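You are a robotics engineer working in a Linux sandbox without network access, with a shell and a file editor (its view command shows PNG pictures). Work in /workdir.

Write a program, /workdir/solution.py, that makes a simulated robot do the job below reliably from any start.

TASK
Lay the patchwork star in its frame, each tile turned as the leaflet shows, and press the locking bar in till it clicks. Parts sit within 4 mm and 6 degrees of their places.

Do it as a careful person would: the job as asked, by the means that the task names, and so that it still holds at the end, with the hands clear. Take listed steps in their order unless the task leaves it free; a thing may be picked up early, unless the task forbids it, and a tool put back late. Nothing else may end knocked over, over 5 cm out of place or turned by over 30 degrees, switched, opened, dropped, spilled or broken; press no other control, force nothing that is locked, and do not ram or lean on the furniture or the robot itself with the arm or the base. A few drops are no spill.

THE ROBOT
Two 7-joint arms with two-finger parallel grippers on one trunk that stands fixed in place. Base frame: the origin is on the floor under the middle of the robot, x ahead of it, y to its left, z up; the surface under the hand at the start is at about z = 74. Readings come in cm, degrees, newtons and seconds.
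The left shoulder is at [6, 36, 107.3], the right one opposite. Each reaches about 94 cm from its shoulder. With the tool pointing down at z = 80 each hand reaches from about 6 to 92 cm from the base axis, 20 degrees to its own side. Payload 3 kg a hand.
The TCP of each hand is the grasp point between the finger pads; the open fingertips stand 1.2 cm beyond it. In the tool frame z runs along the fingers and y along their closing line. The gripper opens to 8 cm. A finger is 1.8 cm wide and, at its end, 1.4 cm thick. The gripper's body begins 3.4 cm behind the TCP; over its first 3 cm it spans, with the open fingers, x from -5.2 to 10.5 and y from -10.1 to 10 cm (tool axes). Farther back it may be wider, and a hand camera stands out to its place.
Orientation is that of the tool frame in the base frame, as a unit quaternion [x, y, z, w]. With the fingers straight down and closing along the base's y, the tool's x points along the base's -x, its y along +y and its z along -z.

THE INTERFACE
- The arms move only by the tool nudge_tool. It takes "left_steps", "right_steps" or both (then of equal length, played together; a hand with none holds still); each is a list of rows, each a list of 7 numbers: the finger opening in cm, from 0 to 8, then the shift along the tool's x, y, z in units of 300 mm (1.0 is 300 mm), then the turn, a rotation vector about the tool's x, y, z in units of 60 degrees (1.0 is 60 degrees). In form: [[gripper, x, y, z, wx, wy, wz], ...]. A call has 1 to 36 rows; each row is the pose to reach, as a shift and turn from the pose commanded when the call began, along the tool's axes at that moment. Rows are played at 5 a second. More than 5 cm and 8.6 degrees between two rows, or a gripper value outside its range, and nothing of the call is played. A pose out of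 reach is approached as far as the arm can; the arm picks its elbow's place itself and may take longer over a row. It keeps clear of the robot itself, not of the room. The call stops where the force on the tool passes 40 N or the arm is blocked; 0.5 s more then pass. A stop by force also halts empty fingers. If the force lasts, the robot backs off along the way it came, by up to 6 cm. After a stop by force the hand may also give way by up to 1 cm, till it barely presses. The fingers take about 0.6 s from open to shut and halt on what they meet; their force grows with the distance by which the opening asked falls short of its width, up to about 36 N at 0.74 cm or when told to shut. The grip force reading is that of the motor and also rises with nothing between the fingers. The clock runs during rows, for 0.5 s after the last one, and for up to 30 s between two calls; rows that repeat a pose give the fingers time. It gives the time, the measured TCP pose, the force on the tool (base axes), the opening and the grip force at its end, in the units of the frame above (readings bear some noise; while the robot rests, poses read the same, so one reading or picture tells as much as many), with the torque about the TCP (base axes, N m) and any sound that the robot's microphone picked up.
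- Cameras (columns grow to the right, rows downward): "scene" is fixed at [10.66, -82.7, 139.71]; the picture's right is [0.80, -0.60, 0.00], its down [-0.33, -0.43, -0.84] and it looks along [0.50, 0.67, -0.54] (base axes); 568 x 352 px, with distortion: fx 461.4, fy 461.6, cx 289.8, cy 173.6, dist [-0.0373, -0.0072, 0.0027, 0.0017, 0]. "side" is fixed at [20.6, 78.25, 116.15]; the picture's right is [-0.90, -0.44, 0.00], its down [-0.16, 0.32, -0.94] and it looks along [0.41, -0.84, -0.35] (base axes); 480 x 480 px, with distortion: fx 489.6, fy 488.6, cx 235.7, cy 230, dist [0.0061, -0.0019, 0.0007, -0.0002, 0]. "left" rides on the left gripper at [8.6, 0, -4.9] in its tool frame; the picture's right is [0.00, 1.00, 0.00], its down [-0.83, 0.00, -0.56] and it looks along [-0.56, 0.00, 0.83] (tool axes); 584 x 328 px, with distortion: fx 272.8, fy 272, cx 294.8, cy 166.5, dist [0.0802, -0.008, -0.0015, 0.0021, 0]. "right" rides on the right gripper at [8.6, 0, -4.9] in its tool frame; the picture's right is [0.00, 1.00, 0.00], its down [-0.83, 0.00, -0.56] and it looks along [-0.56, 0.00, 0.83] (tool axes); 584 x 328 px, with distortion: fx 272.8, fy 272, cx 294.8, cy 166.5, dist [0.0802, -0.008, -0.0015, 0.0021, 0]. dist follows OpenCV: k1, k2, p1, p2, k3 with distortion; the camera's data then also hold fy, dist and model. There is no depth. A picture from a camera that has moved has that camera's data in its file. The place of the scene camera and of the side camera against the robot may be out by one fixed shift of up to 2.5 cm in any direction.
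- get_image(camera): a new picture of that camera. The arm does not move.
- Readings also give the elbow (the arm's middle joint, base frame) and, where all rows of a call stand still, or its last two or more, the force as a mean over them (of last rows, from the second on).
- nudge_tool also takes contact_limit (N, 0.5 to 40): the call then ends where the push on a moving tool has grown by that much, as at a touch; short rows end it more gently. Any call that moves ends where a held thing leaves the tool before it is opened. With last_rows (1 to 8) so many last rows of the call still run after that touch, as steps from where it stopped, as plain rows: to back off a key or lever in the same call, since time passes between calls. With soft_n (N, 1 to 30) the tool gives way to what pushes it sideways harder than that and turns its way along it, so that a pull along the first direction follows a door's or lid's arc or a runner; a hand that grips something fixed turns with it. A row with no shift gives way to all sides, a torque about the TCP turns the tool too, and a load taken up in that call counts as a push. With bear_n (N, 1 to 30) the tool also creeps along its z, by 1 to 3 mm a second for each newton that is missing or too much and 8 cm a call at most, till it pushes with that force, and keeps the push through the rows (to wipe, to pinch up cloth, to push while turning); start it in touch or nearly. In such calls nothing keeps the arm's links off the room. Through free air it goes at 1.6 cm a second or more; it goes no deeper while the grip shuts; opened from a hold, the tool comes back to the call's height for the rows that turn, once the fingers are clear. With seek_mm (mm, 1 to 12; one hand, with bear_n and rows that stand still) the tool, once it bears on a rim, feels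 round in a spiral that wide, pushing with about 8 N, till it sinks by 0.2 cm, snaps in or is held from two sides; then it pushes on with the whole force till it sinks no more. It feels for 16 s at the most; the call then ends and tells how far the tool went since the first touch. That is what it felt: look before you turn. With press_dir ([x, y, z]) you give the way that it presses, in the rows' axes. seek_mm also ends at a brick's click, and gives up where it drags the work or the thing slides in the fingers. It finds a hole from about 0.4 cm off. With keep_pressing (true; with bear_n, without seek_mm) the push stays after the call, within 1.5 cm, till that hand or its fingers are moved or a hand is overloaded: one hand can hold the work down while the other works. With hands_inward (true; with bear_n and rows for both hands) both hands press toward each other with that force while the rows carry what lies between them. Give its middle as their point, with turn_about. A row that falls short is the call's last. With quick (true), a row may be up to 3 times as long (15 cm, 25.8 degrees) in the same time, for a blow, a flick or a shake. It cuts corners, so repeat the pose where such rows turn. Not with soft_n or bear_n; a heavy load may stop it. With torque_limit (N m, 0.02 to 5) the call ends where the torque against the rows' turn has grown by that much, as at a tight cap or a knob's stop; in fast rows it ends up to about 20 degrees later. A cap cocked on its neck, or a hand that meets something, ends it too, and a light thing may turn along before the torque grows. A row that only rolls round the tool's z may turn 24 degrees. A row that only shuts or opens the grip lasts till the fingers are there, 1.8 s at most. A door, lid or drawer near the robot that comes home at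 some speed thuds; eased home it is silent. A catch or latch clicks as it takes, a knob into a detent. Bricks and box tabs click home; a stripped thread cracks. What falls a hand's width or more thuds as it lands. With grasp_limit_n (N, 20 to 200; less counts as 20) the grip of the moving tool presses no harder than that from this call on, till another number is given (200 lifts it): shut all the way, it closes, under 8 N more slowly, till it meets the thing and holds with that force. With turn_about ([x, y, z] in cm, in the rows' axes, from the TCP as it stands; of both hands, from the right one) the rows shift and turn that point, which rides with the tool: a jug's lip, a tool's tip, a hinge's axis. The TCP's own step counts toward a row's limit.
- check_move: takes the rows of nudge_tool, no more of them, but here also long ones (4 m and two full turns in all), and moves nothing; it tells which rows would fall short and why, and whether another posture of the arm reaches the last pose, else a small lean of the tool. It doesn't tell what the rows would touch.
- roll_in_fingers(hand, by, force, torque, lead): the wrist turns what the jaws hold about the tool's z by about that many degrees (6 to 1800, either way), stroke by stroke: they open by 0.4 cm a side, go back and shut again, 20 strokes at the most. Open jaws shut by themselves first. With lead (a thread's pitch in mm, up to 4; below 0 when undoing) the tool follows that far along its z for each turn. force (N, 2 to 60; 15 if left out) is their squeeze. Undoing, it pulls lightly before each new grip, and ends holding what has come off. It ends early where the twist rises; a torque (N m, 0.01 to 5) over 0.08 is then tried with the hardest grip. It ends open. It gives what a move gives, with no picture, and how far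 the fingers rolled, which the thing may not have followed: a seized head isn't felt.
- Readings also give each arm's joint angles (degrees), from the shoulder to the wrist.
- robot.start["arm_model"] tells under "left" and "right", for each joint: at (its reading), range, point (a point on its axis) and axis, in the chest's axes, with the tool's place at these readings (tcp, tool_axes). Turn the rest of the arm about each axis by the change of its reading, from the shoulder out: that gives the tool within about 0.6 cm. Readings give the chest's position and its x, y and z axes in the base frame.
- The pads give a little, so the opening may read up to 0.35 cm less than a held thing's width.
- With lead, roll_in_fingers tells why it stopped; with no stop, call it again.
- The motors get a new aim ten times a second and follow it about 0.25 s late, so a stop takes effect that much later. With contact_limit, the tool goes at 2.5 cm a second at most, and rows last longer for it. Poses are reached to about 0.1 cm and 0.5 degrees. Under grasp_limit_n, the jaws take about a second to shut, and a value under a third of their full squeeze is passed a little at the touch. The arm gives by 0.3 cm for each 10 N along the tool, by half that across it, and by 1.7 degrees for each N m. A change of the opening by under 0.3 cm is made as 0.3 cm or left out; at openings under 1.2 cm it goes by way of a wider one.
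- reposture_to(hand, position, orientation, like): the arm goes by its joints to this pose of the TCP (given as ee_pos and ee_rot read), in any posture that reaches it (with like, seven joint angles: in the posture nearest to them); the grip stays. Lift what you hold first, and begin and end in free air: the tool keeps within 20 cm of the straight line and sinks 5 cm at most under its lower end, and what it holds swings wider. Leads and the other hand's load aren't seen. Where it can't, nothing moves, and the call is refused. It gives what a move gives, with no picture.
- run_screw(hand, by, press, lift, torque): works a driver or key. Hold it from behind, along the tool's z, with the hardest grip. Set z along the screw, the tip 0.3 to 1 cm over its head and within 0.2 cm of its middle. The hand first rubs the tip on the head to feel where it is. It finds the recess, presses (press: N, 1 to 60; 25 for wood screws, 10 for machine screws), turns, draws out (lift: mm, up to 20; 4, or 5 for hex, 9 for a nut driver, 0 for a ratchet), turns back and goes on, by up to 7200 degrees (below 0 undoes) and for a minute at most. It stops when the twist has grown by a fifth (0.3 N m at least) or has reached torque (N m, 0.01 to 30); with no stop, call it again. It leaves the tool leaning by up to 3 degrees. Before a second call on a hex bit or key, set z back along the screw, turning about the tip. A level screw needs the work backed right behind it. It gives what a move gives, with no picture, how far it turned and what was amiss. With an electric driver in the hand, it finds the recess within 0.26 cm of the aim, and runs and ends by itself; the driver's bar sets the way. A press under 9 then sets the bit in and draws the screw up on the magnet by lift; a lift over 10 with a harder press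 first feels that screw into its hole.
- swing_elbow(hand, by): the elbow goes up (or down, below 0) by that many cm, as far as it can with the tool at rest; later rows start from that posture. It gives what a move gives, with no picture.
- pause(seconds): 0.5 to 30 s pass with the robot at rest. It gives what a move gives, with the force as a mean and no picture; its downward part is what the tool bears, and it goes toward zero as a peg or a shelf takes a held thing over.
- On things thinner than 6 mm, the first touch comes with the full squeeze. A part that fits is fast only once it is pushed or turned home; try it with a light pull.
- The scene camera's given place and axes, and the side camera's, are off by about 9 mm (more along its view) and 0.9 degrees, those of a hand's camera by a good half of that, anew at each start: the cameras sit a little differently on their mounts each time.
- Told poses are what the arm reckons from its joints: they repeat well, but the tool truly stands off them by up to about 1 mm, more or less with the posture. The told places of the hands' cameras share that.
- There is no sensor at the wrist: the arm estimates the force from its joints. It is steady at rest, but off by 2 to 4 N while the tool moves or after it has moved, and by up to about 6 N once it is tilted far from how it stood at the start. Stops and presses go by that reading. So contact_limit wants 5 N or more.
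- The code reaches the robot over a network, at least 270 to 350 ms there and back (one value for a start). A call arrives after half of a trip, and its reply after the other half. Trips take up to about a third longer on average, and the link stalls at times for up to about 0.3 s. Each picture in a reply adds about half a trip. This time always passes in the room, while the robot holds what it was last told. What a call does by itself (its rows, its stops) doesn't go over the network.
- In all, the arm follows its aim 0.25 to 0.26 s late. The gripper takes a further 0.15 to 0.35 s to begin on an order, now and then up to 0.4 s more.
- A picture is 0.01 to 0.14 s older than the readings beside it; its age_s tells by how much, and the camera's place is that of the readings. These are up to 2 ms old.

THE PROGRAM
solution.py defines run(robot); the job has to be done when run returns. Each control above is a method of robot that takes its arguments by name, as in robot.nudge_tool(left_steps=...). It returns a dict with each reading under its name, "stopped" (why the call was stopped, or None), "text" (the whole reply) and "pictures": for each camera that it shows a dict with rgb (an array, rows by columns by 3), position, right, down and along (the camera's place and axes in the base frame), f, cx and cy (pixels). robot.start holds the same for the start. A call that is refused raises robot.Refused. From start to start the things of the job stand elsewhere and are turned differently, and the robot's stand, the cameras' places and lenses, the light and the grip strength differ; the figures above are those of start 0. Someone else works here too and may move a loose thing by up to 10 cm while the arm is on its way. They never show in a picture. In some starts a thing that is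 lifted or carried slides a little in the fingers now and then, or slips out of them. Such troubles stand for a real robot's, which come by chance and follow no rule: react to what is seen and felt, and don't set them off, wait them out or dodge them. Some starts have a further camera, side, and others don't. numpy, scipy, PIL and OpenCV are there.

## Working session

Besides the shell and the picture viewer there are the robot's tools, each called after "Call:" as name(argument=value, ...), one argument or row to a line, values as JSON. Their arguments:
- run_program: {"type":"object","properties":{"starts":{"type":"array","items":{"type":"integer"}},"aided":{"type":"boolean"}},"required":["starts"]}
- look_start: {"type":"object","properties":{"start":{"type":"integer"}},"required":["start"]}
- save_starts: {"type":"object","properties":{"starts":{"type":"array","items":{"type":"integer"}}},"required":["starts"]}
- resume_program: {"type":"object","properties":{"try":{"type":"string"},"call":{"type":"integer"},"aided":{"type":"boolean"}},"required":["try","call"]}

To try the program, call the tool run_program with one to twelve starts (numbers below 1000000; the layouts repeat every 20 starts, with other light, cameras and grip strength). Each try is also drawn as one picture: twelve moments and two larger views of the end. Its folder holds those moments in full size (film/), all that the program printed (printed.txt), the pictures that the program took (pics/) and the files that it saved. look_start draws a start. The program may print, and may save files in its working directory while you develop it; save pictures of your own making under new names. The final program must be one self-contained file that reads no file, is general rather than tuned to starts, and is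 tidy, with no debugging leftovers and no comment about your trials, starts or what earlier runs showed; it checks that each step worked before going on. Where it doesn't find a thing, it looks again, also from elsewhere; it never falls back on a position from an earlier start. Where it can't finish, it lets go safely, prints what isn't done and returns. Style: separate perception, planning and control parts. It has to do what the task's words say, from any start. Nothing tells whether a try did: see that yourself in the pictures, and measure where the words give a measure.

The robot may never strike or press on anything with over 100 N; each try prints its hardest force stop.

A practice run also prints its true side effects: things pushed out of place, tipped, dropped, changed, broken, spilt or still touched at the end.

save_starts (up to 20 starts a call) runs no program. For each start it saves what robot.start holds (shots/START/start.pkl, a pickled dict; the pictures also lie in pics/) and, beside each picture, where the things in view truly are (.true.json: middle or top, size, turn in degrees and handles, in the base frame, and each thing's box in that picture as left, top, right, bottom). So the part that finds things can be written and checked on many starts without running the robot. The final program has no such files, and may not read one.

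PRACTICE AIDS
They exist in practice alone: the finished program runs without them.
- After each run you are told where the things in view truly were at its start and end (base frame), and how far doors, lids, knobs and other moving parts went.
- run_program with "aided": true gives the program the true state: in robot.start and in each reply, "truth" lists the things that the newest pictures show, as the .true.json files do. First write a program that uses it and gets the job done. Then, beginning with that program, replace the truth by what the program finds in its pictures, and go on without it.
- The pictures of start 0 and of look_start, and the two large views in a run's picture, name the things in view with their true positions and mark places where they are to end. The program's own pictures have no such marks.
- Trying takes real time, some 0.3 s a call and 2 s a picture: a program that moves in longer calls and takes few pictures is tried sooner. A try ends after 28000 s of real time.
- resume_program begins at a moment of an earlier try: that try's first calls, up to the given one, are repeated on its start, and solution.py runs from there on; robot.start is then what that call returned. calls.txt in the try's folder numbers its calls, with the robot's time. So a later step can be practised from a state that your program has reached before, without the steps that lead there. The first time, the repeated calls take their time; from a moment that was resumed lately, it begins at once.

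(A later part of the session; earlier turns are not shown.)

```bash
cd /workdir; cat dev/src/10_geometry.py dev/src/20_things.py dev/src/32_tiles.py
```

```text
"""Lay the patchwork star in its frame and press the locking bar in.

Lengths are in cm and angles in degrees unless noted. A pose is a 4x4 matrix
that takes a thing's own axes to the robot's base frame.
"""
import contextlib
import copy
import itertools
import math
from dataclasses import dataclass, field

import cv2
import numpy as np
from scipy.spatial.transform import Rotation

# =============================================================================
# Geometry
# =============================================================================
X, Y, Z = np.eye(3)


def unit(v):
    return v / np.maximum(np.linalg.norm(v, axis=-1, keepdims=True), 1e-12)


def rotation(axis, degrees):
    return cv2.Rodrigues(np.asarray(axis, float) * math.radians(degrees))[0]


def pose(position=(0, 0, 0), axes=np.eye(3)):
    matrix = np.eye(4)
    matrix[:3, :3], matrix[:3, 3] = axes, position
    return matrix


def shift(x=0.0, y=0.0, z=0.0):
    return pose((x, y, z))


def turn(axis, degrees):
    return pose(axes=rotation(axis, degrees))


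def inverse(p):
    return pose(-p[:3, :3].T @ p[:3, 3], p[:3, :3].T)


def apply(p, points):
    return np.asarray(points, float) @ p[:3, :3].T + p[:3, 3]


def turn_between(a, b):
    """Rotation vector (degrees, in the axes of a) that takes pose a to pose b."""
    return Rotation.from_matrix(a[:3, :3].T @ b[:3, :3]).as_rotvec(degrees=True)


def separation(a, b):
    """Distance and angle between two poses."""
    return np.linalg.norm(a[:3, 3] - b[:3, 3]), np.linalg.norm(turn_between(a, b))


def is_near(a, b, distance, angle=180.0):
    apart, turned = separation(a, b)
    return apart < distance and turned <= angle


def blend(a, b, share):
    position = a[:3, 3] + share * (b[:3, 3] - a[:3, 3])
    return pose(position, a[:3, :3] @ rotation(turn_between(a, b), share))


def wrap(degrees, period=360.0):
    return (degrees + period / 2) % period - period / 2


def bearing(direction):
    return math.degrees(math.atan2(direction[1], direction[0]))


def yaw_of(p):
    return math.degrees(math.atan2(p[1, 0] - p[0, 1], p[0, 0] + p[1, 1]))


def tilt_of(p):
    return math.degrees(math.acos(np.clip(p[2, 2], -1, 1)))


def level_pose(position, yaw):
    return pose(position, rotation(Z, yaw))


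def tool_down(position, yaw=0.0, lean=0.0):
    """Tool pose with the fingers down. At yaw 0 the camera is on the robot's
    side; a positive lean raises the camera, so that it looks more steeply."""
    return pose(position, rotation(Z, yaw) @ rotation(Y, 180 + lean))


CUBE_CORNERS = np.array(list(itertools.product((-1.0, 1.0), repeat=3)))


@dataclass
class Box:
    pose: np.ndarray
    half: np.ndarray

    @staticmethod
    def spanning(xs, ys, zs):
        low, high = np.sort([xs, ys, zs], axis=1).T
        return Box(pose((low + high) / 2), (high - low) / 2)

    def moved(self, by):
        return Box(by @ self.pose, self.half)

    def grown(self, margin):
        return Box(self.pose, self.half + margin)

    def corners(self):
        return apply(self.pose, CUBE_CORNERS * self.half)

    def holds(self, points):
        return (abs(apply(inverse(self.pose), points)) < self.half).all(-1)

    def blocks(self, eye, points):
        """Which lines of sight from the eye to the points pass through the box."""
        into = inverse(self.pose)
        start = apply(into, eye)
        way = apply(into, points) - start
        way = np.where(np.abs(way) < 1e-9, 1e-9, way)
        a, b = (-self.half - start) / way, (self.half - start) / way
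        enter, leave = np.minimum(a, b).max(-1), np.maximum(a, b).min(-1)
        return (enter < leave) & (enter < 1) & (leave > 0)


class Solids:
    """Several boxes, stacked for quick distance tests."""

    def __init__(self, boxes):
        self.poses = np.array([box.pose for box in boxes])
        self.halves = np.array([box.half for box in boxes])

    def gap(self, other, at):
        """The least distance to other solids when these stand at a pose (by separating axes)."""
        poses = at @ self.poses
        ways = other.poses[None, :, :3, 3] - poses[:, None, :3, 3]
        local = np.abs(np.einsum("nmk,mkj->nmj", ways, other.poses[:, :3, :3]))
        rough = (local - other.halves).max(-1) - np.linalg.norm(self.halves, axis=1)[:, None]
        i, j = np.nonzero(rough < 3.0)
        if not len(i):
            return 3.0
        a, b = poses[i, :3, :3], other.poses[j, :3, :3]
        rows_a, rows_b = a.transpose(0, 2, 1), b.transpose(0, 2, 1)
        crossed = np.cross(rows_a[:, :, None], rows_b[:, None]).reshape(-1, 9, 3)
        axes = unit(np.concatenate([rows_a, rows_b, crossed + 1e-6 * Z], axis=1))
        gaps = (np.abs(axes @ ways[i, j, :, None]) - np.abs(axes @ a) @ self.halves[i, :, None]
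                - np.abs(axes @ b) @ other.halves[j, :, None])
        return min(float(gaps.max(1).min()), 3.0)


# =============================================================================
# The things of the job and the hand, each in its own axes
# =============================================================================
TABLE_Z = 74.0
MAT_THICKNESS, TRAY_HEIGHT, REST_HEIGHT = 1.0, 3.0, 0.8

# A tile's origin is its middle; its teal or magenta corner lies towards +x +y.
TILE_SIZE, TILE_HEIGHT = 4.4, 1.8
TILE_HALF = np.array([TILE_SIZE, TILE_SIZE, TILE_HEIGHT]) / 2
TILE_COLOURS = {"plain": ("cream", "cream"), "star": ("teal", "cream"),
                "pinwheel": ("magenta", "yellow")}

# The leaflet's pattern, row by row from the far wall and from left to right:
# each tile's kind and the corner in which its teal or magenta half lies.
FAR_LEFT, NEAR_LEFT, NEAR_RIGHT, FAR_RIGHT = 0, 90, 180, 270
PATTERN = (
    (("plain", FAR_LEFT), ("star", NEAR_LEFT), ("star", NEAR_RIGHT), ("plain", FAR_LEFT)),
    (("star", FAR_RIGHT), ("pinwheel", NEAR_LEFT), ("pinwheel", FAR_LEFT), ("star", FAR_LEFT)),
    (("star", NEAR_RIGHT), ("pinwheel", NEAR_RIGHT), ("pinwheel", FAR_RIGHT), ("star", NEAR_LEFT)),
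    (("plain", FAR_LEFT), ("star", FAR_LEFT), ("star", FAR_RIGHT), ("plain", FAR_LEFT)))

# The frame's origin is the middle of the tile field, on its floor; x points
# from the open side to the far wall.
FRAME_INNER, FRAME_OUTER, FRAME_NEAR = 8.96, 10.15, -10.75
FRAME_BASE, FRAME_WALL = 0.8, 0.88
HOLE_X, HOLE_RADIUS = -9.76, 0.44

# The bar's origin is its middle; x runs along it and the pegs point to -z.
BAR_HALF = np.array([8.88, 0.76, 0.9])
PEG_X, PEG_RADIUS, PEG_LENGTH = 6.0, 0.4, 0.6

# The leaflet's origin is the middle of its foot; it leans back towards +x.
LEAFLET_WIDTH, LEAFLET_HEIGHT, LEAFLET_LEAN = 42.0, 29.7, 18.0

CAMERA_MOUNT = pose((8.6, 0.0, -4.9), np.array([[0.0, -0.8267, -0.5626],
                                                [1.0, 0.0, 0.0],
                                                [0.0, -0.5626, 0.8267]]))
FINGERTIP, FINGER_WIDTH, FINGER_THICKNESS, WIDE_OPEN = 1.2, 1.8, 1.4, 8.0


@dataclass(frozen=True)
class Cell:
    row: int
    column: int
    kind: str
    yaw: float

    def pose(self, pitch=FRAME_INNER / 2):
        """The tile's pose in the frame, with the rows and columns `pitch` apart."""
        first = 0.75 * FRAME_INNER
        return level_pose((first - pitch * self.row, first - pitch * self.column, TILE_HALF[2]), self.yaw)

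    def __str__(self):
        return f"the {self.kind} tile of row {self.row + 1}, place {self.column + 1}"


CELLS = [Cell(i, j, *entry) for i, row in enumerate(PATTERN) for j, entry in enumerate(row)]


def frame_boxes(p):
    across, along = (-FRAME_OUTER, FRAME_OUTER), (FRAME_NEAR, FRAME_OUTER)
    wall, height = np.array([FRAME_INNER, FRAME_OUTER]), (0, FRAME_WALL)
    boxes = [Box.spanning(along, across, (-FRAME_BASE, 0)), Box.spanning(wall, across, height),
             Box.spanning(along, wall, height), Box.spanning(along, -wall, height)]
    return [box.moved(p) for box in boxes]


def bar_seats(frame):
    """The bar's two poses when it is pressed home."""
    return [frame @ level_pose((HOLE_X, 0, BAR_HALF[2]), yaw) for yaw in (90, -90)]


def leaflet_boxes(p):
    sheet = Box.spanning((0, 0.4), (-LEAFLET_WIDTH / 2, LEAFLET_WIDTH / 2), (0, LEAFLET_HEIGHT))
    stand = Box.spanning((3.0, 16.0), (-LEAFLET_WIDTH / 2, LEAFLET_WIDTH / 2), (0, 9.0))
    return [sheet.moved(p @ turn(Y, LEAFLET_LEAN)), stand.moved(p)]


def finger_boxes(gap):
    boxes = []
    for side in (-1, 1):
        inner = side * gap / 2
        boxes.append(Box.spanning((-0.9, 0.9), (inner, inner + side * 1.4), (-0.9, FINGERTIP)))
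        boxes.append(Box.spanning((-1.1, 1.1), (inner, inner + side * 2.7), (-3.4, -0.9)))
    return boxes


def hand_boxes(gap):
    return finger_boxes(gap) + [
        Box.spanning((-3.2, 3.2), (-10.3, 10.3), (-10.0, -3.2)),
        Box.spanning((-5.4, 10.7), (-2.8, 2.8), (-10.0, -3.2)),
        Box.spanning((-6.5, 6.5), (-6.5, 6.5), (-30.0, -10.0))]


# =============================================================================
# Perception: tiles
# =============================================================================
@dataclass(eq=False)
class Tile:
    kind: str
    pose: np.ndarray
    half = TILE_HALF

    def box(self):
        return Box(self.pose, self.half)


def face_points(sign):
    """Points inside the tile's first (sign 1) or second (sign -1) triangle."""
    steps = np.linspace(-1.75, 1.75, 9)
    return np.array([(a, b, TILE_HALF[2]) for a in steps for b in steps if sign * (a + b) > 0.6])


FACE_POINTS = (face_points(1), face_points(-1))
SURROUND = np.array([rotation(Z, a) @ (2.6, b, TILE_HALF[2])
                     for a in (0, 90, 180, 270) for b in np.linspace(-1.8, 1.8, 7)])


def tile_edges(kind):
    """The edges of a tile's top, each rated by the colour that the view shows beside it."""
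    def edges_of(view, p):
        corners = np.array([(1, -1, 1), (1, 1, 1), (-1, 1, 1), (-1, -1, 1)]) * TILE_HALF
        likeness = []
        for points, colour in zip(FACE_POINTS, TILE_COLOURS[kind]):
            placed = apply(p, points)
            seen = view.shows(placed)
            if seen.sum() < 4:
                return []
            rgb = view.sample(view.project(placed[seen]))
            share = colour_shares(rgb, view.light * view.shade_at(p[:3, 3]))[colour]
            likeness.append(like_colour(np.median(rgb[share >= 0.8 * share.max()], axis=0)))
        edges = [Edge(corners[i], corners[(i + 1) % 4], inward, likeness[i // 2])
                 for i, inward in enumerate((-X, -Y, X, Y))]
        if kind != "plain":
            edges.append(Edge(corners[0], corners[2], -unit(X + Y), likeness[1]))
        return edges
    return edges_of


def print_match(view, kind, p, blockers=()):
    """How well a tile's top shows the colours of its kind; None if it is out of sight."""
    matches = []
    for points, colour in zip(FACE_POINTS, TILE_COLOURS[kind]):
        placed = apply(p, points)
        seen = view.shows(placed, blockers)
        if seen.sum() < 6:
            return None
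        matches.append(view.colours_at(placed[seen], view.shade_at(p[:3, 3]))[colour].mean())
    return min(matches)


def spot_tiles(view, xs, ys, top_z, blockers=()):
    """Rough places of tiles in one view, by matching their prints on a level plane."""
    plan = Plan(xs, ys, top_z, 0.3)
    shares, seen = plan.shares(view, blockers)
    colours = ("cream", "teal", "magenta", "yellow")
    radius = np.hypot(*plan.stencil_axes(4.3, 0))
    filled = mean_under(np.max([shares[k] for k in colours], axis=0), radius < 2.0)
    cells = np.nonzero((filled > 0.5) & (mean_under(seen, radius < 2.7) > 0.9))
    patches = {k: np.lib.stride_tricks.sliding_window_view(np.pad(shares[k], len(radius) // 2), radius.shape)
               [cells].reshape(-1, radius.size) for k in colours}
    options, scores = [], []
    for yaw in range(0, 90, 10):
        a, b = (c.ravel() for c in plan.stencil_axes(4.3, yaw))
        size = np.maximum(abs(a), abs(b))
        halves = [(size < 2.05) & (d > 0.2) for d in (a + b, b - a, -a - b, a - b)]
        stencils = np.array(halves + [(size > 2.35) & (size < 3.0)], np.float32).T
        means = {k: (patches[k] @ stencils / stencils.sum(0)).T for k in colours}
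        for kind, (first, second) in TILE_COLOURS.items():
            around = (means[first][4] + means[second][4]) / 2
            for quarter in range(1 if kind == "plain" else 4):
                one, two = means[first][quarter], means[second][(quarter + 2) % 4]
                scores.append((one + two) / 4 + np.minimum(one, two) / 2 - around)
                options.append((kind, yaw + 90 * quarter))
    best, choice, points = np.max(scores, axis=0), np.argmax(scores, axis=0), plan.points[cells]
    spots = []
    while best.max(initial=0) > 0.35:
        cell = np.argmax(best)
        kind, yaw = options[choice[cell]]
        spots.append(Tile(kind, level_pose(points[cell] - TILE_HALF[2] * Z, yaw)))
        best[np.linalg.norm(points - points[cell], axis=1) < 3.4] = 0
    return spots


def fit_tile(view, tile, spread=FREE, reaches=(0.8, 0.4, 0.15), blockers=()):
    return fit_edges([view], tile.pose, tile_edges(tile.kind), spread, reaches, blockers)


def shows_tile(view, p, blockers=()):
    """Whether a tile at this pose has its whole top in the picture and turned to the camera."""
    corners = apply(p, CUBE_CORNERS[1::2] * (TILE_HALF + [0.1, 0.1, 0]))
    return view.shows(corners, blockers).all() and unit(view.eye - p[:3, 3]) @ p[:3, 2] > 0.45


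def confirms(view, kind, fit):
    """Whether edges and print bear out a loose tile; a plain one must stand out all round."""
    if kind == "plain" and view.colours_at(apply(fit.pose, SURROUND))["cream"].mean() > 0.3:
        return False
    return (fit.support() >= 0.75 and fit.hits() >= 11
            and (print_match(view, kind, fit.pose) or 0) > 0.55)


def detect_tiles(view, xs, ys, top_z, blockers=()):
    """The tiles that one view shows whole, each with the fit of its edges."""
    found = []
    for spot in spot_tiles(view, xs, ys, top_z, blockers):
        fit = fit_tile(view, spot)
        if not confirms(view, spot.kind, fit):
            fit = fit_tile(view, Tile(spot.kind, fit.pose))
        if confirms(view, spot.kind, fit) and shows_tile(view, fit.pose):
            found.append((Tile(spot.kind, fit.pose), fit))
    return found


def turned_like(tile, p):
    """A tile's pose; of a plain tile's four equal poses, the one nearest to p."""
    turns = (0, 90, 180, 270) if tile.kind == "plain" else (0,)
    return min((tile.pose @ turn(Z, a) for a in turns), key=lambda q: separation(q, p)[1])


def squared(p, axis, direction):
    """The pose turned the least that lays one of its axes along a direction, either way."""
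    own = p[:3, axis]
    swing = np.cross(own, direction * np.sign(own @ direction))
    angle = math.degrees(math.asin(min(np.linalg.norm(swing), 1.0)))
    return pose(p[:3, 3], rotation(unit(swing), angle) @ p[:3, :3])


def held_tile_edges(kind):
    """The edges of a tile's top, and the outline of the felt sides that face the camera."""
    def edges_of(view, p):
        edges = tile_edges(kind)(view, p)
        for start, end, inward, normal, on_outline in box_edges(TILE_HALF, apply(inverse(p), view.eye)):
            if on_outline and not normal[2] and min(start[2], end[2]) < 0:
                likeness = like_face(view, p, np.linspace(start, end, 9)[1:-1] + 0.8 * inward)
                if likeness:
                    edges.append(Edge(start, end, inward, likeness))
        return edges
    return edges_of


def in_tool_axes(tool, spread):
    """Weights of a prior whose spreads are given in the tool's axes."""
    to_tool = np.kron(np.eye(2), tool[:3, :3].T)
    return to_tool.T @ stiffness(np.array(spread)) @ to_tool


def measure_held(view, kind, expected):
    """A tile's pose between the fingers, in the tool's axes; None if the view doesn't bear out any."""
    view, tool = view.unmasked(), view.tool
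    flush = squared(expected, int(np.argmax(abs(expected[1, :2]))), Y)
    flush[1, 3] = 0.0

    def fit_from(start, spread=(0.4, 0.05, 0.3, 0.5, 6.0, 0.5), reaches=(0.5, 0.25, 0.12)):
        return fit_edges([view], tool @ start, held_tile_edges(kind), in_tool_axes(tool, spread), reaches)

    best = fit_from(flush, reaches=(0.25, 0.12))
    x, _, z = (inverse(tool) @ best.pose - flush)[:3, 3]
    unmoved = abs(x) < 0.4 and abs(z) < 0.22 and separation(tool @ flush, best.pose)[1] < 5
    if unmoved and best.support() > 0.68 and best.hits() >= 13:
        return shift(x=x / 2) @ flush
    fits = [best] + [fit_from(shift(z=slid) @ turn(Y, swung) @ flush) for slid in (0, 0.5) for swung in (0, -12, 12)]
    if separation(flush, expected)[1] > 3:
        fits += [fit_from(blend(flush, expected, share), (0.5, 0.1, 0.4, 4.0, 6.0, 8.0)) for share in (0.5, 1.0)]
    best = max(fits, key=Fit.hits)
    return inverse(tool) @ best.pose if best.hits() >= 10 and best.support() > 0.6 else None
```

```bash
cd /workdir; cat dev/src/30_views.py; cat dev/lib.py dev/bl.sh
```

```text
# =============================================================================
# Perception: pictures, colours and edge fitting
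# =============================================================================
def ramp(value, low, high):
    return np.clip((value - low) / (high - low), 0.0, 1.0)


def colour_shares(rgb, light):
    """Soft membership of white-balanced colours in the colours of the job."""
    r, g, b = (np.maximum(rgb[..., i], 1.0) for i in range(3))
    green, blue, bright = g / r, b / r, g / light
    hue = (g - b) / np.maximum(r - b, 1.0)
    return {
        "teal": ramp(green, 1.15, 1.45) * ramp(b / g, 0.6, 0.75),
        "magenta": ramp(green, 0.58, 0.45) * ramp(b / g, 0.95, 1.2) * ramp(r / light, 0.9, 1.3),
        "yellow": ramp(b / g, 0.50, 0.38) * ramp(green, 0.62, 0.70) * ramp(bright, 1.0, 1.4),
        "cream": (ramp(blue, 0.62, 0.70) * ramp(green, 1.15, 1.05) * ramp(green, 0.78, 0.85)
                  * ramp(bright, 1.45, 2.0)),
        "paper": ramp(blue, 0.68, 0.76) * ramp(green, 1.15, 1.05) * ramp(bright, 1.2, 1.5),
        "mat": (ramp(blue, 0.80, 0.88) * ramp(blue, 1.35, 1.25) * ramp(abs(g * g / (r * b) - 1), 0.2, 0.12)
                * ramp(bright, 1.75, 1.45)),
        "beech": ramp(blue, 0.72, 0.60) * ramp(green, 0.55, 0.62) * ramp(b / g, 0.38, 0.48),
        "walnut": (ramp(hue, 0.50, 0.42) * ramp(hue, -0.1, 0.05) * ramp(blue, 0.88, 0.78)
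                   * ramp(r / light, 1.9, 1.5)),
    }


class Camera:
    """What is known of one hand camera: its colour cast and its seat on the mount."""

    def __init__(self):
        self.correction = np.eye(4)
        self.greys = []

    def balance(self, rgb):
        """White-balance by the grey mat; also gives the mat's brightness in this light."""
        pixels = rgb[:int(0.75 * len(rgb)):4, ::4].reshape(-1, 3)
        r, g, b = np.maximum(pixels, 1.0).T
        grey = (b / r > 0.9) & (b / r < 1.45) & (abs(g * g / (r * b) - 1) < 0.1) & (g > 35) & (g < 150)
        if grey.mean() > 0.2:
            colour = np.median(pixels[grey], axis=0)
            self.greys.append(colour / colour[1])
        cast = np.median(self.greys, axis=0) if self.greys else np.array([0.97, 1.0, 1.03])
        wood = (b / r < 0.7) & (g / r > 0.62) & (g / r < 0.9)
        samples = np.concatenate([g[grey], g[wood] / 1.65])
        light = np.median(samples) if len(samples) > 200 else 80.0
        return (rgb / cast).astype(np.float32), float(light)


class View:
    """An undistorted picture of a hand camera, with the place it was taken from."""

    def __init__(self, picture, camera, gap):
        self.camera = camera
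        axes = np.column_stack([picture[k] for k in ("right", "down", "along")])
        self.told = pose(picture["position"], Rotation.from_matrix(axes).as_matrix())
        self.focal = np.array([picture["f"], picture.get("fy", picture["f"])], float)
        self.centre = np.array([picture["cx"], picture["cy"]], float)
        raw = np.asarray(picture["rgb"], np.float32)
        self.size = raw.shape[1::-1]
        lens = np.eye(3)
        lens[[0, 1], [0, 1]], lens[:2, 2] = self.focal, self.centre
        distortion = np.asarray(picture.get("dist", np.zeros(5)), float)
        us, vs = cv2.initUndistortRectifyMap(lens, distortion, None, lens, self.size, cv2.CV_32FC1)
        balanced, self.light = camera.balance(raw)
        straight = cv2.remap(balanced, us, vs, cv2.INTER_CUBIC, borderMode=cv2.BORDER_REPLICATE)
        self.rgb = cv2.GaussianBlur(straight, (0, 0), 0.7)
        self.inside = ((us > 1) & (us < self.size[0] - 2) & (vs > 1) & (vs < self.size[1] - 2)).astype(np.uint8)
        self.free = self.inside.copy()
        for box in finger_boxes(gap):
            self.hide(box.moved(self.tool), 0.25)

    @property
    def pose(self):
        return self.told @ self.camera.correction

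    @property
    def eye(self):
        return self.pose[:3, 3]

    @property
    def tool(self):
        return self.told @ inverse(CAMERA_MOUNT)

    def project(self, points):
        local = apply(inverse(self.pose), points)
        return self.centre + self.focal * local[..., :2] / np.maximum(local[..., 2:], 0.05)

    def rays(self, pixels):
        """Directions of pixels in the camera's axes."""
        flat = (pixels - self.centre) / self.focal
        return unit(np.concatenate([flat, np.ones_like(flat[..., :1])], axis=-1))

    def hide(self, box, margin):
        corners = np.clip(self.project(box.grown(margin).corners()), -9e3, 9e3)
        cv2.fillConvexPoly(self.free, cv2.convexHull(corners.astype(np.int32)), 0)

    def unmasked(self):
        """The same view with the fingers left in, for a look at what they hold."""
        view = copy.copy(self)
        view.free = self.inside
        return view

    def sample(self, pixels, image=None, method=cv2.INTER_LINEAR):
        image = self.rgb if image is None else image
        grid = np.clip(pixels, -9e3, 9e3).astype(np.float32).reshape(-1, pixels.shape[-2], 2)
        return cv2.remap(image, grid, None, method).reshape(pixels.shape[:-1] + image.shape[2:])

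    def shows(self, points, blockers=()):
        """Which of the points lie in the picture, behind neither fingers nor blockers."""
        seen = self.sample(self.project(points), self.free, cv2.INTER_NEAREST) > 0
        for box in blockers:
            seen &= ~box.blocks(self.eye, points)
        return seen

    def colours_at(self, points, shade=1.0):
        return colour_shares(self.sample(self.project(points)), self.light * shade)

    def shade_at(self, point):
        """The share of the light that may be left at a point, the hand being so near."""
        return 0.5 + 0.5 * ramp(np.linalg.norm(point - self.tool[:3, 3]), 6.0, 18.0)

    def pixels_per_cm(self, point):
        return self.focal[0] / np.linalg.norm(point - self.eye)


@dataclass
class Sighting:
    """Points on a thing's edges, each seen to lie in a plane through the camera."""
    view: View
    points: np.ndarray
    normals: np.ndarray
    edge_ids: np.ndarray
    tried: int

    def errors(self, thing_pose):
        """Each point's miss in pixels, and how it changes with the poses of thing and camera."""
        camera = self.view.pose
        placed = apply(thing_pose, self.points)
        local = apply(inverse(camera), placed)
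        normals = self.normals * (self.view.focal[0] / np.linalg.norm(local, axis=1))[:, None]
        in_base = normals @ camera[:3, :3].T
        by_thing = np.hstack([in_base, np.cross(placed - thing_pose[:3, 3], in_base)])
        by_camera = -np.hstack([normals, np.cross(local, normals)])
        return (normals * local).sum(1), by_thing, by_camera


@dataclass
class Edge:
    """A straight edge of a thing. `inward` points into the face that `likeness` rates."""
    start: np.ndarray
    end: np.ndarray
    inward: np.ndarray
    likeness: object


def like_colour(colour):
    scale = 0.12 * np.linalg.norm(colour) + 6.0
    return lambda rgb: scale / (scale + np.linalg.norm(rgb - colour, axis=-1))


def like_share(view, colour):
    return lambda rgb: colour_shares(rgb, view.light)[colour]


def like_face(view, p, points, blockers=()):
    """Likeness to the colour that the view shows at these points of a thing."""
    placed = apply(p, points)
    seen = view.shows(placed, blockers)
    if seen.sum() < 3:
        return None
    return like_colour(np.median(view.sample(view.project(placed[seen])), axis=0))


def box_edges(half, eye):
    """A box's edges as seen from the eye: (start, end, inward, face normal, on the outline)."""
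    axes = np.eye(3)
    for run in range(3):
        i, j = (k for k in range(3) if k != run)
        for si, sj in itertools.product((-1, 1), repeat=2):
            middle = si * half[i] * axes[i] + sj * half[j] * axes[j]
            normals = (si * axes[i], sj * axes[j])
            facing = [unit(eye - middle) @ n for n in normals]
            front = int(np.argmax(facing))
            if facing[front] > 0.1:
                yield (middle - half[run] * axes[run], middle + half[run] * axes[run],
                       -normals[1 - front], normals[front], facing[1 - front] < 0.03)


PROFILE_STEP = 0.5
EDGE_PIECES, PIECE_SAMPLES = 4, 7


def trace_edge(view, thing_pose, edge, reach, blockers=()):
    """Look for an edge within `reach` pixels of where the pose puts it.

    Gives how many pieces of it were in sight, and for each piece that was
    found the point on the thing and the plane in which the camera sees it.
    """
    shares = np.linspace(0.1, 0.9, EDGE_PIECES * PIECE_SAMPLES)
    own = edge.start + shares[:, None] * (edge.end - edge.start)
    points = apply(thing_pose, own)
    pixels = view.project(points)
    seen = view.shows(points, blockers)
    whole = seen.reshape(EDGE_PIECES, -1).all(1)
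    if not whole.any():
        return 0, []
    first, last = np.flatnonzero(seen)[[0, -1]]
    along = unit(pixels[last] - pixels[first])
    outward = np.array([along[1], -along[0]])
    inner = view.project(apply(thing_pose, own[first] + 0.2 * edge.inward))
    if (inner - pixels[first]) @ outward > 0:
        outward = -outward

    span = int((reach + 4.5) / PROFILE_STEP)
    offsets = np.arange(-span, span + 1) * PROFILE_STEP
    grid = pixels[:, None] + offsets[:, None] * outward
    like = edge.likeness(view.sample(grid))
    fall = np.zeros_like(like)
    fall[:, 4:-4] = like[:, :-8] - like[:, 8:]
    fall *= view.sample(grid, view.free, cv2.INTER_NEAREST) * seen[:, None]
    ends = np.arange(9, len(offsets) - 9)
    place = np.clip((np.arange(len(own)) - first) / (last - first), 0, 1)
    lines = ends[:, None, None] * (1 - place) + ends[None, :, None] * place
    scores = fall[np.arange(len(own)), np.rint(lines).astype(int)].sum(-1) / seen.sum()
    best = np.unravel_index(np.argmax(scores), scores.shape)
    if scores[best] < 0.08:
        return whole.sum(), []

    coarse = pixels + ((lines[best] - span) * PROFILE_STEP)[:, None] * outward
    near = np.arange(-8, 9) * PROFILE_STEP
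    profiles = view.sample(coarse[:, None] + near[:, None] * outward)
    profiles = np.median(profiles.reshape(EDGE_PIECES, PIECE_SAMPLES, len(near), 3), axis=1)
    steep = np.linalg.norm(profiles[:, 3:] - profiles[:, :-3], axis=-1)
    direction = view.pose[:3, :3].T @ thing_pose[:3, :3] @ (edge.end - edge.start)
    found = []
    for piece in np.flatnonzero(whole):
        peak = 1 + np.argmax(steep[piece, 1:-1])
        before, top, after = steep[piece, peak - 1:peak + 2]
        if top < 5.0 or top < max(before, after):
            continue
        fraction = 0.5 * (before - after) / min(before - 2 * top + after, -1e-6)
        middle = piece * PIECE_SAMPLES + PIECE_SAMPLES // 2
        pixel = coarse[middle] + (near[0] + (peak + 1.5 + fraction) * PROFILE_STEP) * outward
        found.append((own[middle], unit(np.cross(view.rays(pixel), direction))))
    return whole.sum(), found


def sight(view, thing_pose, edges, reach_cm, blockers=()):
    reach = np.clip(reach_cm * view.pixels_per_cm(thing_pose[:3, 3]), 2.0, 18.0)
    points, normals, ids, tried = [], [], [], 0
    for number, edge in enumerate(edges):
        pieces, found = trace_edge(view, thing_pose, edge, reach, blockers)
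        tried += pieces
        for point, normal in found:
            points.append(point)
            normals.append(normal)
            ids.append(number)
    return Sighting(view, np.reshape(points, (-1, 3)), np.reshape(normals, (-1, 3)),
                    np.array(ids, int), tried)


def stepped(p, step):
    """A pose shifted by step[:3] and turned about its origin by step[3:] (radians)."""
    return pose(p[:3, 3] + step[:3], cv2.Rodrigues(step[3:])[0] @ p[:3, :3])


def offset_from(prior, p):
    return np.concatenate([p[:3, 3] - prior[:3, 3],
                           Rotation.from_matrix(p[:3, :3] @ prior[:3, :3].T).as_rotvec()])


def stiffness(spread):
    """Weights of a prior with these spreads (cm along, degrees about the base axes)."""
    return np.diag(1.0 / np.concatenate([spread[:3], np.radians(spread[3:])]) ** 2)


PIXEL_NOISE = 0.35
FREE = np.array([3.0, 3.0, 1.0, 25.0, 25.0, 40.0])
FLAT = np.array([3.0, 3.0, 0.02, 0.05, 0.05, 40.0])


def robust_weights(errors, width):
    return 1.0 / (1.0 + (errors / width) ** 2) / PIXEL_NOISE ** 2


def solve_pose(start, sightings, prior, weights):
    """The pose that best explains the sightings, held loosely to a prior pose."""
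    p = start
    for width in (6.0, 3.0, 1.5, 1.0, 0.8, 0.8):
        normal, slope = weights.copy(), weights @ offset_from(prior, p)
        for sighting in sightings:
            errors, jacobian, _ = sighting.errors(p)
            weighted = jacobian.T * robust_weights(errors, width)
            normal += weighted @ jacobian
            slope += weighted @ errors
        p = stepped(p, -np.linalg.solve(normal, slope))
    return p


@dataclass
class Fit:
    pose: np.ndarray
    sightings: list

    def misses(self):
        return np.abs(np.concatenate([s.errors(self.pose)[0] for s in self.sightings] + [[]]))

    def tried(self):
        return sum(s.tried for s in self.sightings)

    def hits(self, within=1.2):
        return int((self.misses() < within).sum())

    def support(self, within=1.2):
        """The share of the edges in sight that were found where the pose puts them."""
        return self.hits(within) / max(self.tried(), 1)


def fit_edges(views, start, edges_of, spread, reaches, blockers=()):
    """Fit a thing's pose to its edges, narrowing the search from round to round."""
    weights = stiffness(spread) if np.ndim(spread) == 1 else spread
    p, sightings = start, []
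    for reach in reaches:
        sightings = [sight(view, p, edges_of(view, p), reach, blockers) for view in views]
        p = solve_pose(p, sightings, start, weights)
    return Fit(p, sightings)


class Plan:
    """A level plane of the room as a picture: rows run along x, columns along y."""

    def __init__(self, xs, ys, z, cell):
        self.cell = cell
        gx, gy = np.meshgrid(np.arange(*xs, cell), np.arange(*ys, cell), indexing="ij")
        self.points = np.stack([gx, gy, np.full_like(gx, z)], axis=-1)

    def shares(self, view, blockers=(), steepest=62.0):
        """Colour shares on the plane, and where the view shows it from well above."""
        seen = view.shows(self.points, blockers)
        seen &= unit(view.eye - self.points)[..., 2] > math.cos(math.radians(steepest))
        shares = view.colours_at(self.points)
        return {k: (v * seen).astype(np.float32) for k, v in shares.items()}, seen.astype(np.float32)

    def mosaic(self, views, colour, blockers=(), steepest=62.0):
        """One colour's share on the plane as the mean over views, and where any view shows it."""
        total, count = np.zeros((2,) + self.points.shape[:2], np.float32)
        for view in views:
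            shares, seen = self.shares(view, blockers, steepest)
            total += shares[colour]
            count += seen
        return total / np.maximum(count, 1), (count > 0).astype(np.float32)

    def patches(self, share, narrowest):
        """The pose and half sizes of the rectangle round each patch of a colour, the largest first."""
        kernel = np.ones((2 * int(narrowest / self.cell) + 1,) * 2, np.uint8)
        mask = cv2.morphologyEx((share > 0.5).astype(np.uint8), cv2.MORPH_OPEN, kernel)
        _, labels, stats, _ = cv2.connectedComponentsWithStats(mask)
        for label in 1 + np.argsort(-stats[1:, cv2.CC_STAT_AREA]):
            points = self.points[labels == label]
            middle, size, angle = cv2.minAreaRect(points[:, :2].astype(np.float32))
            yield level_pose((*middle, points[0, 2]), angle), (np.array(size) + self.cell) / 2

    def best_match(self, radius, yaws, scores):
        """The best score and its level pose; `scores` rates all places, given a stencil's axes."""
        best = (0.0, None)
        for yaw in yaws:
            score = scores(*self.stencil_axes(radius, yaw))
            cell = np.unravel_index(np.argmax(score), score.shape)
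            if score[cell] > best[0]:
                best = (score[cell], level_pose(self.points[cell], yaw))
        return best

    def stencil_axes(self, radius, yaw):
        """The coordinates of a square stencil's cells in axes turned by yaw."""
        steps = np.arange(-int(radius / self.cell), int(radius / self.cell) + 1) * self.cell
        gx, gy = np.meshgrid(steps, steps, indexing="ij")
        c, s = math.cos(math.radians(yaw)), math.sin(math.radians(yaw))
        return c * gx + s * gy, c * gy - s * gx


def mean_under(image, stencil):
    kernel = stencil.astype(np.float32) / stencil.sum()
    return cv2.filter2D(image, -1, kernel, borderType=cv2.BORDER_CONSTANT)


def filling(mosaic, stencil, least_seen=0.7):
    """How far a mosaic's colour fills the seen part of a stencil, wherever that is laid."""
    share, seen = mosaic
    return mean_under(share, stencil) / np.maximum(mean_under(seen, stencil), least_seen)


import glob,os,pickle,json,sys,time
_src=''.join(open(f).read() for f in sorted(glob.glob('/workdir/dev/src/*.py')))
open('/tmp/_all.py','w').write(_src)
exec(compile(_src,'/tmp/_all.py','exec'))
np.set_printoptions(precision=2,suppress=True,linewidth=200)
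def truth(s):
    T={}
    for f in glob.glob(f'/workdir/shots/{s%20}/pics/*.true.json'):
        for t in json.load(open(f))['things']: T[tuple(t['centre'])]=t
    return list(T.values())
def xviews(run):
    cams={'left':Camera(),'right':Camera()}
    return cams,[(c,View(p,cams[c],8.0)) for c,p,_ in pickle.load(open(run+'/pics.pkl','rb')) if c in cams]
def canvas(v,sc=2):
    im=np.clip(v.rgb[:,:,::-1],0,255).astype(np.uint8).copy(); im[v.free==0]//=2
    return cv2.resize(im,None,fx=sc,fy=sc,interpolation=cv2.INTER_CUBIC)
def line(im,v,a,b,col,sc=2):
    u=(v.project(np.array([a,b]))+0.5)*sc-0.5
    if abs(u).max()<5000: cv2.line(im,tuple((u[0]*16).astype(int).tolist()),tuple((u[1]*16).astype(int).tolist()),col,1,cv2.LINE_AA,4)
def drawbox(im,v,b,col=(0,255,0),sc=2,top=False):
    c=b.corners()
    for i in range(8):
        for k in(1,2,4):
            if not i&k and (not top or i&1): line(im,v,c[i],c[i|k],col,sc)
def sheet(ims,name='sheet',cols=2,flip=True):
    ims=[i[::-1,::-1] if flip else i for i in ims]
    while len(ims)%cols: ims.append(ims[0]*0)
    cv2.imwrite(f'/workdir/view/{name}.png',np.vstack([np.hstack(ims[i:i+cols]) for i in range(0,len(ims),cols)]))
def stream(run):
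    out=[]
    with open(run+'/pics.pk','rb') as f:
        while True:
            try: out.append(pickle.load(f))
            except EOFError: return out
def views(run,corrected=True,only=None):
    cams={'left':Camera(),'right':Camera()}; S=stream(run)
    if corrected:
        for c,p,g,k in S: cams[c].correction=k
    V=[]
    for i,(c,p,g,k) in enumerate(S):
        V.append(View(p,cams[c],g) if only is None or i in only or i<18 else None)
    return cams,V
def survey(s): return views(f'/workdir/runs/{6+s//10:03d}_start{s}',False)
def scene_views(s):
    SC=pickle.load(open('/workdir/dev/scenes.pkl','rb'))[s]; cams,V=survey(s)
    for k in cams: cams[k].correction=SC['cams'][k]
    return SC,V
def states(run):
    out=[]
    with open(run+'/states.pk','rb') as f:
        while True:
            try: out.append(pickle.load(f))
            except EOFError: return out
def scene_of(S):
    sc=Scene(); B=lambda b:b and Box(*b)
    sc.table_z,sc.frame,sc.leaflet,sc.mat,sc.tray=S['tz'],S['frame'],S['leaflet'],B(S['mat']),B(S['tray'])
    sc.bar=None if S['bar'] is None else Bar(S['bar']); sc.rests=[B(r) for r in S['rests']]
    sc.loose=[Tile(*t) for t in S['loose']]; sc.laid={CELLS[i]:p for i,p in S['laid']}
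    return sc
def ps(p): return 'None' if p is None else '(%.2f %.2f %.2f y%.1f t%.1f)'%(*p[:3,3],yaw_of(p),tilt_of(p))
def bar_looks(run):
    """triples of picture numbers before each find_bar"""
    L=open(run+'/log.txt').read().split('\n'); L=L[[i for i,l in enumerate(L) if l.startswith('lock')][0]:]; pics=[]; out=[]
    for l in L:
        if ' pic ' in l: pics.append(int(l.split()[2]))
        elif l.startswith('find_bar'):
            if 2<=len(pics)<=3: out.append((pics,l))
            pics=[]
        elif not l.startswith('  #'): pics=[]
    return out
def surveys(n=8):
    """(name, uncalibrated views, cams, true-ish frame)"""
    for f in sorted(glob.glob('/tmp/surv_*.pk')):
        S,st=pickle.load(open(f,'rb')); cams={'left':Camera(),'right':Camera()}
        name=f[10:-3]
        if name=='020_start39': continue
        fr=level_pose((67.3,-9,75.8),0) if name=='022_start32' else st['frame']
        yield name,[View(p,cams[c],g) for c,p,g,k in S[:n]],cams,fr
    SC=pickle.load(open('/workdir/dev/scenes.pkl','rb'))
    for s in range(20):
        cams,V=survey(s)
        yield 'old%d'%s,V[:n],cams,SC[s]['frame']
#!/bin/bash
# bl.sh RUN [from-regex]: condensed log
sed -n "/${2:-^lock}/,\$p" /workdir/runs/$1/log.txt | grep  "^[a-zA-Z]\|stopped\|snap\|thud\|File\| pic " | grep -v "^track\|^press\|^search\|^$" | sed 's/q7 [-0-9/]* //; s/stopped in row [0-9]* ([a-z]* hand)//; s/; the comm.*//; s/^  #[0-9]* pic \([0-9]*\) .*/p\1/' | awk '/^p[0-9]/{printf "%s ",$0;next}{print}' | cut -c1-200
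```

```bash
cd /workdir; dev/bl.sh 023_start63 '^survey\|^find' | grep -n "" | sed -n 1,400p | grep -n "p8[4-9]\|p9[0-9]\|p1[0-3][0-9]\|not where\|STATE" | cut -c1-220 | head -60
```

```text
4:4:work_at STATE #61
11:11:work_at STATE #85
20:20:work_at STATE #102
27:27:work_at STATE #126
34:34:work_at STATE #150
41:41:work_at STATE #174
48:48:work_at STATE #200
55:55:work_at STATE #224
62:62:work_at STATE #248
69:69:work_at STATE #272
76:76:work_at STATE #298
83:83:work_at STATE #322
96:96:work_at STATE #375
103:103:work_at STATE #399
110:110:work_at STATE #425
113:113:p84 update_tiles -> pla(81.77 -32.37 75.83 y2.4 t0.0)
114:114:p85 measure_held -> [-0.    0.01  0.65] z-axis [-0. -0. -1.] x-axis [-1. -0.  0.] was [0.   0.   0.75] z-axis [-0. -0. -1.] x-axis [-1.  0.  0.]
115:115:p86 measure_held -> [0.04 0.01 1.67] z-axis [-0.02  0.01 -1.  ] x-axis [-1.   -0.01  0.02] was [-0.    0.01  0.65] z-axis [-0. -0. -1.] x-axis [-1. -0.  0.]
116:116:p87 p88 p89 find_frame -> True (67.26 1.96 75.76 y1.6 t0.0)
118:118:p90 measure_laid -> off [ 0.22 -0.65] -0.7
119:119:p91 measure_laid -> off [ 0.23 -0.68] -0.4
121:121:p92 measure_laid -> off [ 0.21 -0.67] -0.4
122:122:p93 p94 p95 p96 p97 p98 p99 p100 find_bar -> True [ 69.39 -38.9   76.77] z-axis [0.   0.01 1.  ] x-axis [ 1. -0. -0.]
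124:124:p101 update_tiles -> pla(60.56 7.63 76.65 y1.3 t0.0)
125:125:p102 p103 measure_laid -> off [-0.86  0.03] -3.6
127:127:p104 update_tiles -> sta(64.34 -4.90 76.65 y88.1 t0.0) pla(60.56 7.61 76.65 y1.2 t0.0) pin(64.21 -0.51 76.65 y-92.2 t0.0)
128:128:work_at STATE #518
131:131:p105 update_tiles -> pin(64.21 -0.51 76.65 y-92.2 t0.0) pla(60.48 7.63 76.64 y1.5 t0.0)
132:132:p106 update_tiles -> sta(64.34 -4.89 76.64 y88.3 t0.0) pin(64.18 -0.49 76.64 y-91.9 t0.0) pla(60.53 7.64 76.64 y1.2 t0.0)
133:133:PRINT the pinwheel tile of row 3, place 3: the tile was not where it had been seen
134:134:p107 review -> []
135:135:work_at STATE #528
138:138:p108 update_tiles -> pin(64.18 -0.49 76.64 y-91.9 t0.0) pla(60.59 7.63 76.62 y1.4 t0.0)
139:139:p109 update_tiles -> sta(64.36 -4.91 76.64 y88.1 t0.0) pin(64.22 -0.52 76.64 y-92.0 t0.0) pla(60.57 7.63 76.65 y1.2 t0.0)
140:140:PRINT the pinwheel tile of row 3, place 3: the tile was not where it had been seen
141:141:p110 review -> []
142:142:work_at STATE #538
145:145:p111 update_tiles -> pin(64.22 -0.52 76.64 y-92.0 t0.0) pla(60.54 7.65 76.61 y1.1 t0.0)
146:146:p112 update_tiles -> sta(64.32 -4.88 76.63 y88.3 t0.0) pin(64.16 -0.49 76.63 y-92.0 t0.0) pla(60.51 7.66 76.65 y1.2 t0.0)
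147:147:PRINT the pinwheel tile of row 3, place 3: the tile was not where it had been seen
148:148:p113 review -> []
149:149:work_at STATE #548
152:152:p114 update_tiles -> pin(64.16 -0.49 76.63 y-92.0 t0.0) pla(60.48 7.63 76.60 y1.1 t0.0)
153:153:p115 update_tiles -> sta(64.31 -4.91 76.63 y88.3 t0.0) pin(64.16 -0.51 76.62 y-91.9 t0.0) pla(60.52 7.63 76.65 y1.2 t0.0)
154:154:PRINT the pinwheel tile of row 3, place 3: the tile was not where it had been seen
155:155:p116 review -> []
156:156:work_at STATE #557
159:159:p117 update_tiles -> pin(64.16 -0.51 76.62 y-91.9 t0.0) pla(60.55 7.61 76.62 y1.3 t0.0)
160:160:p118 update_tiles -> sta(64.35 -4.87 76.63 y88.2 t0.0) pin(64.20 -0.49 76.62 y-92.1 t0.0) pla(60.56 7.65 76.65 y1.3 t0.0)
161:161:PRINT the pinwheel tile of row 3, place 3: the tile was not where it had been seen
162:162:p119 review -> []
163:163:work_at STATE #567
166:166:p120 update_tiles -> pin(64.20 -0.49 76.62 y-92.1 t0.0) pla(60.57 7.63 76.62 y1.1 t0.0)
167:167:p121 update_tiles -> sta(64.36 -4.87 76.62 y88.0 t0.0) pin(64.21 -0.50 76.62 y-92.0 t0.0) pla(60.55 7.65 76.65 y1.1 t0.0)
168:168:PRINT the pinwheel tile of row 3, place 3: the tile was not where it had been seen
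169:169:p122 review -> []
170:170:work_at STATE #576
173:173:p123 update_tiles -> pin(64.21 -0.50 76.62 y-92.0 t0.0) pla(60.52 7.83 76.62 y1.2 t0.0)
174:174:p124 update_tiles -> sta(64.39 -4.67 76.62 y88.2 t0.0) pin(64.24 -0.29 76.61 y-92.0 t0.0) pla(60.58 7.88 76.65 y1.0 t0.0)
175:175:PRINT the pinwheel tile of row 3, place 3: the tile was not where it had been seen
```

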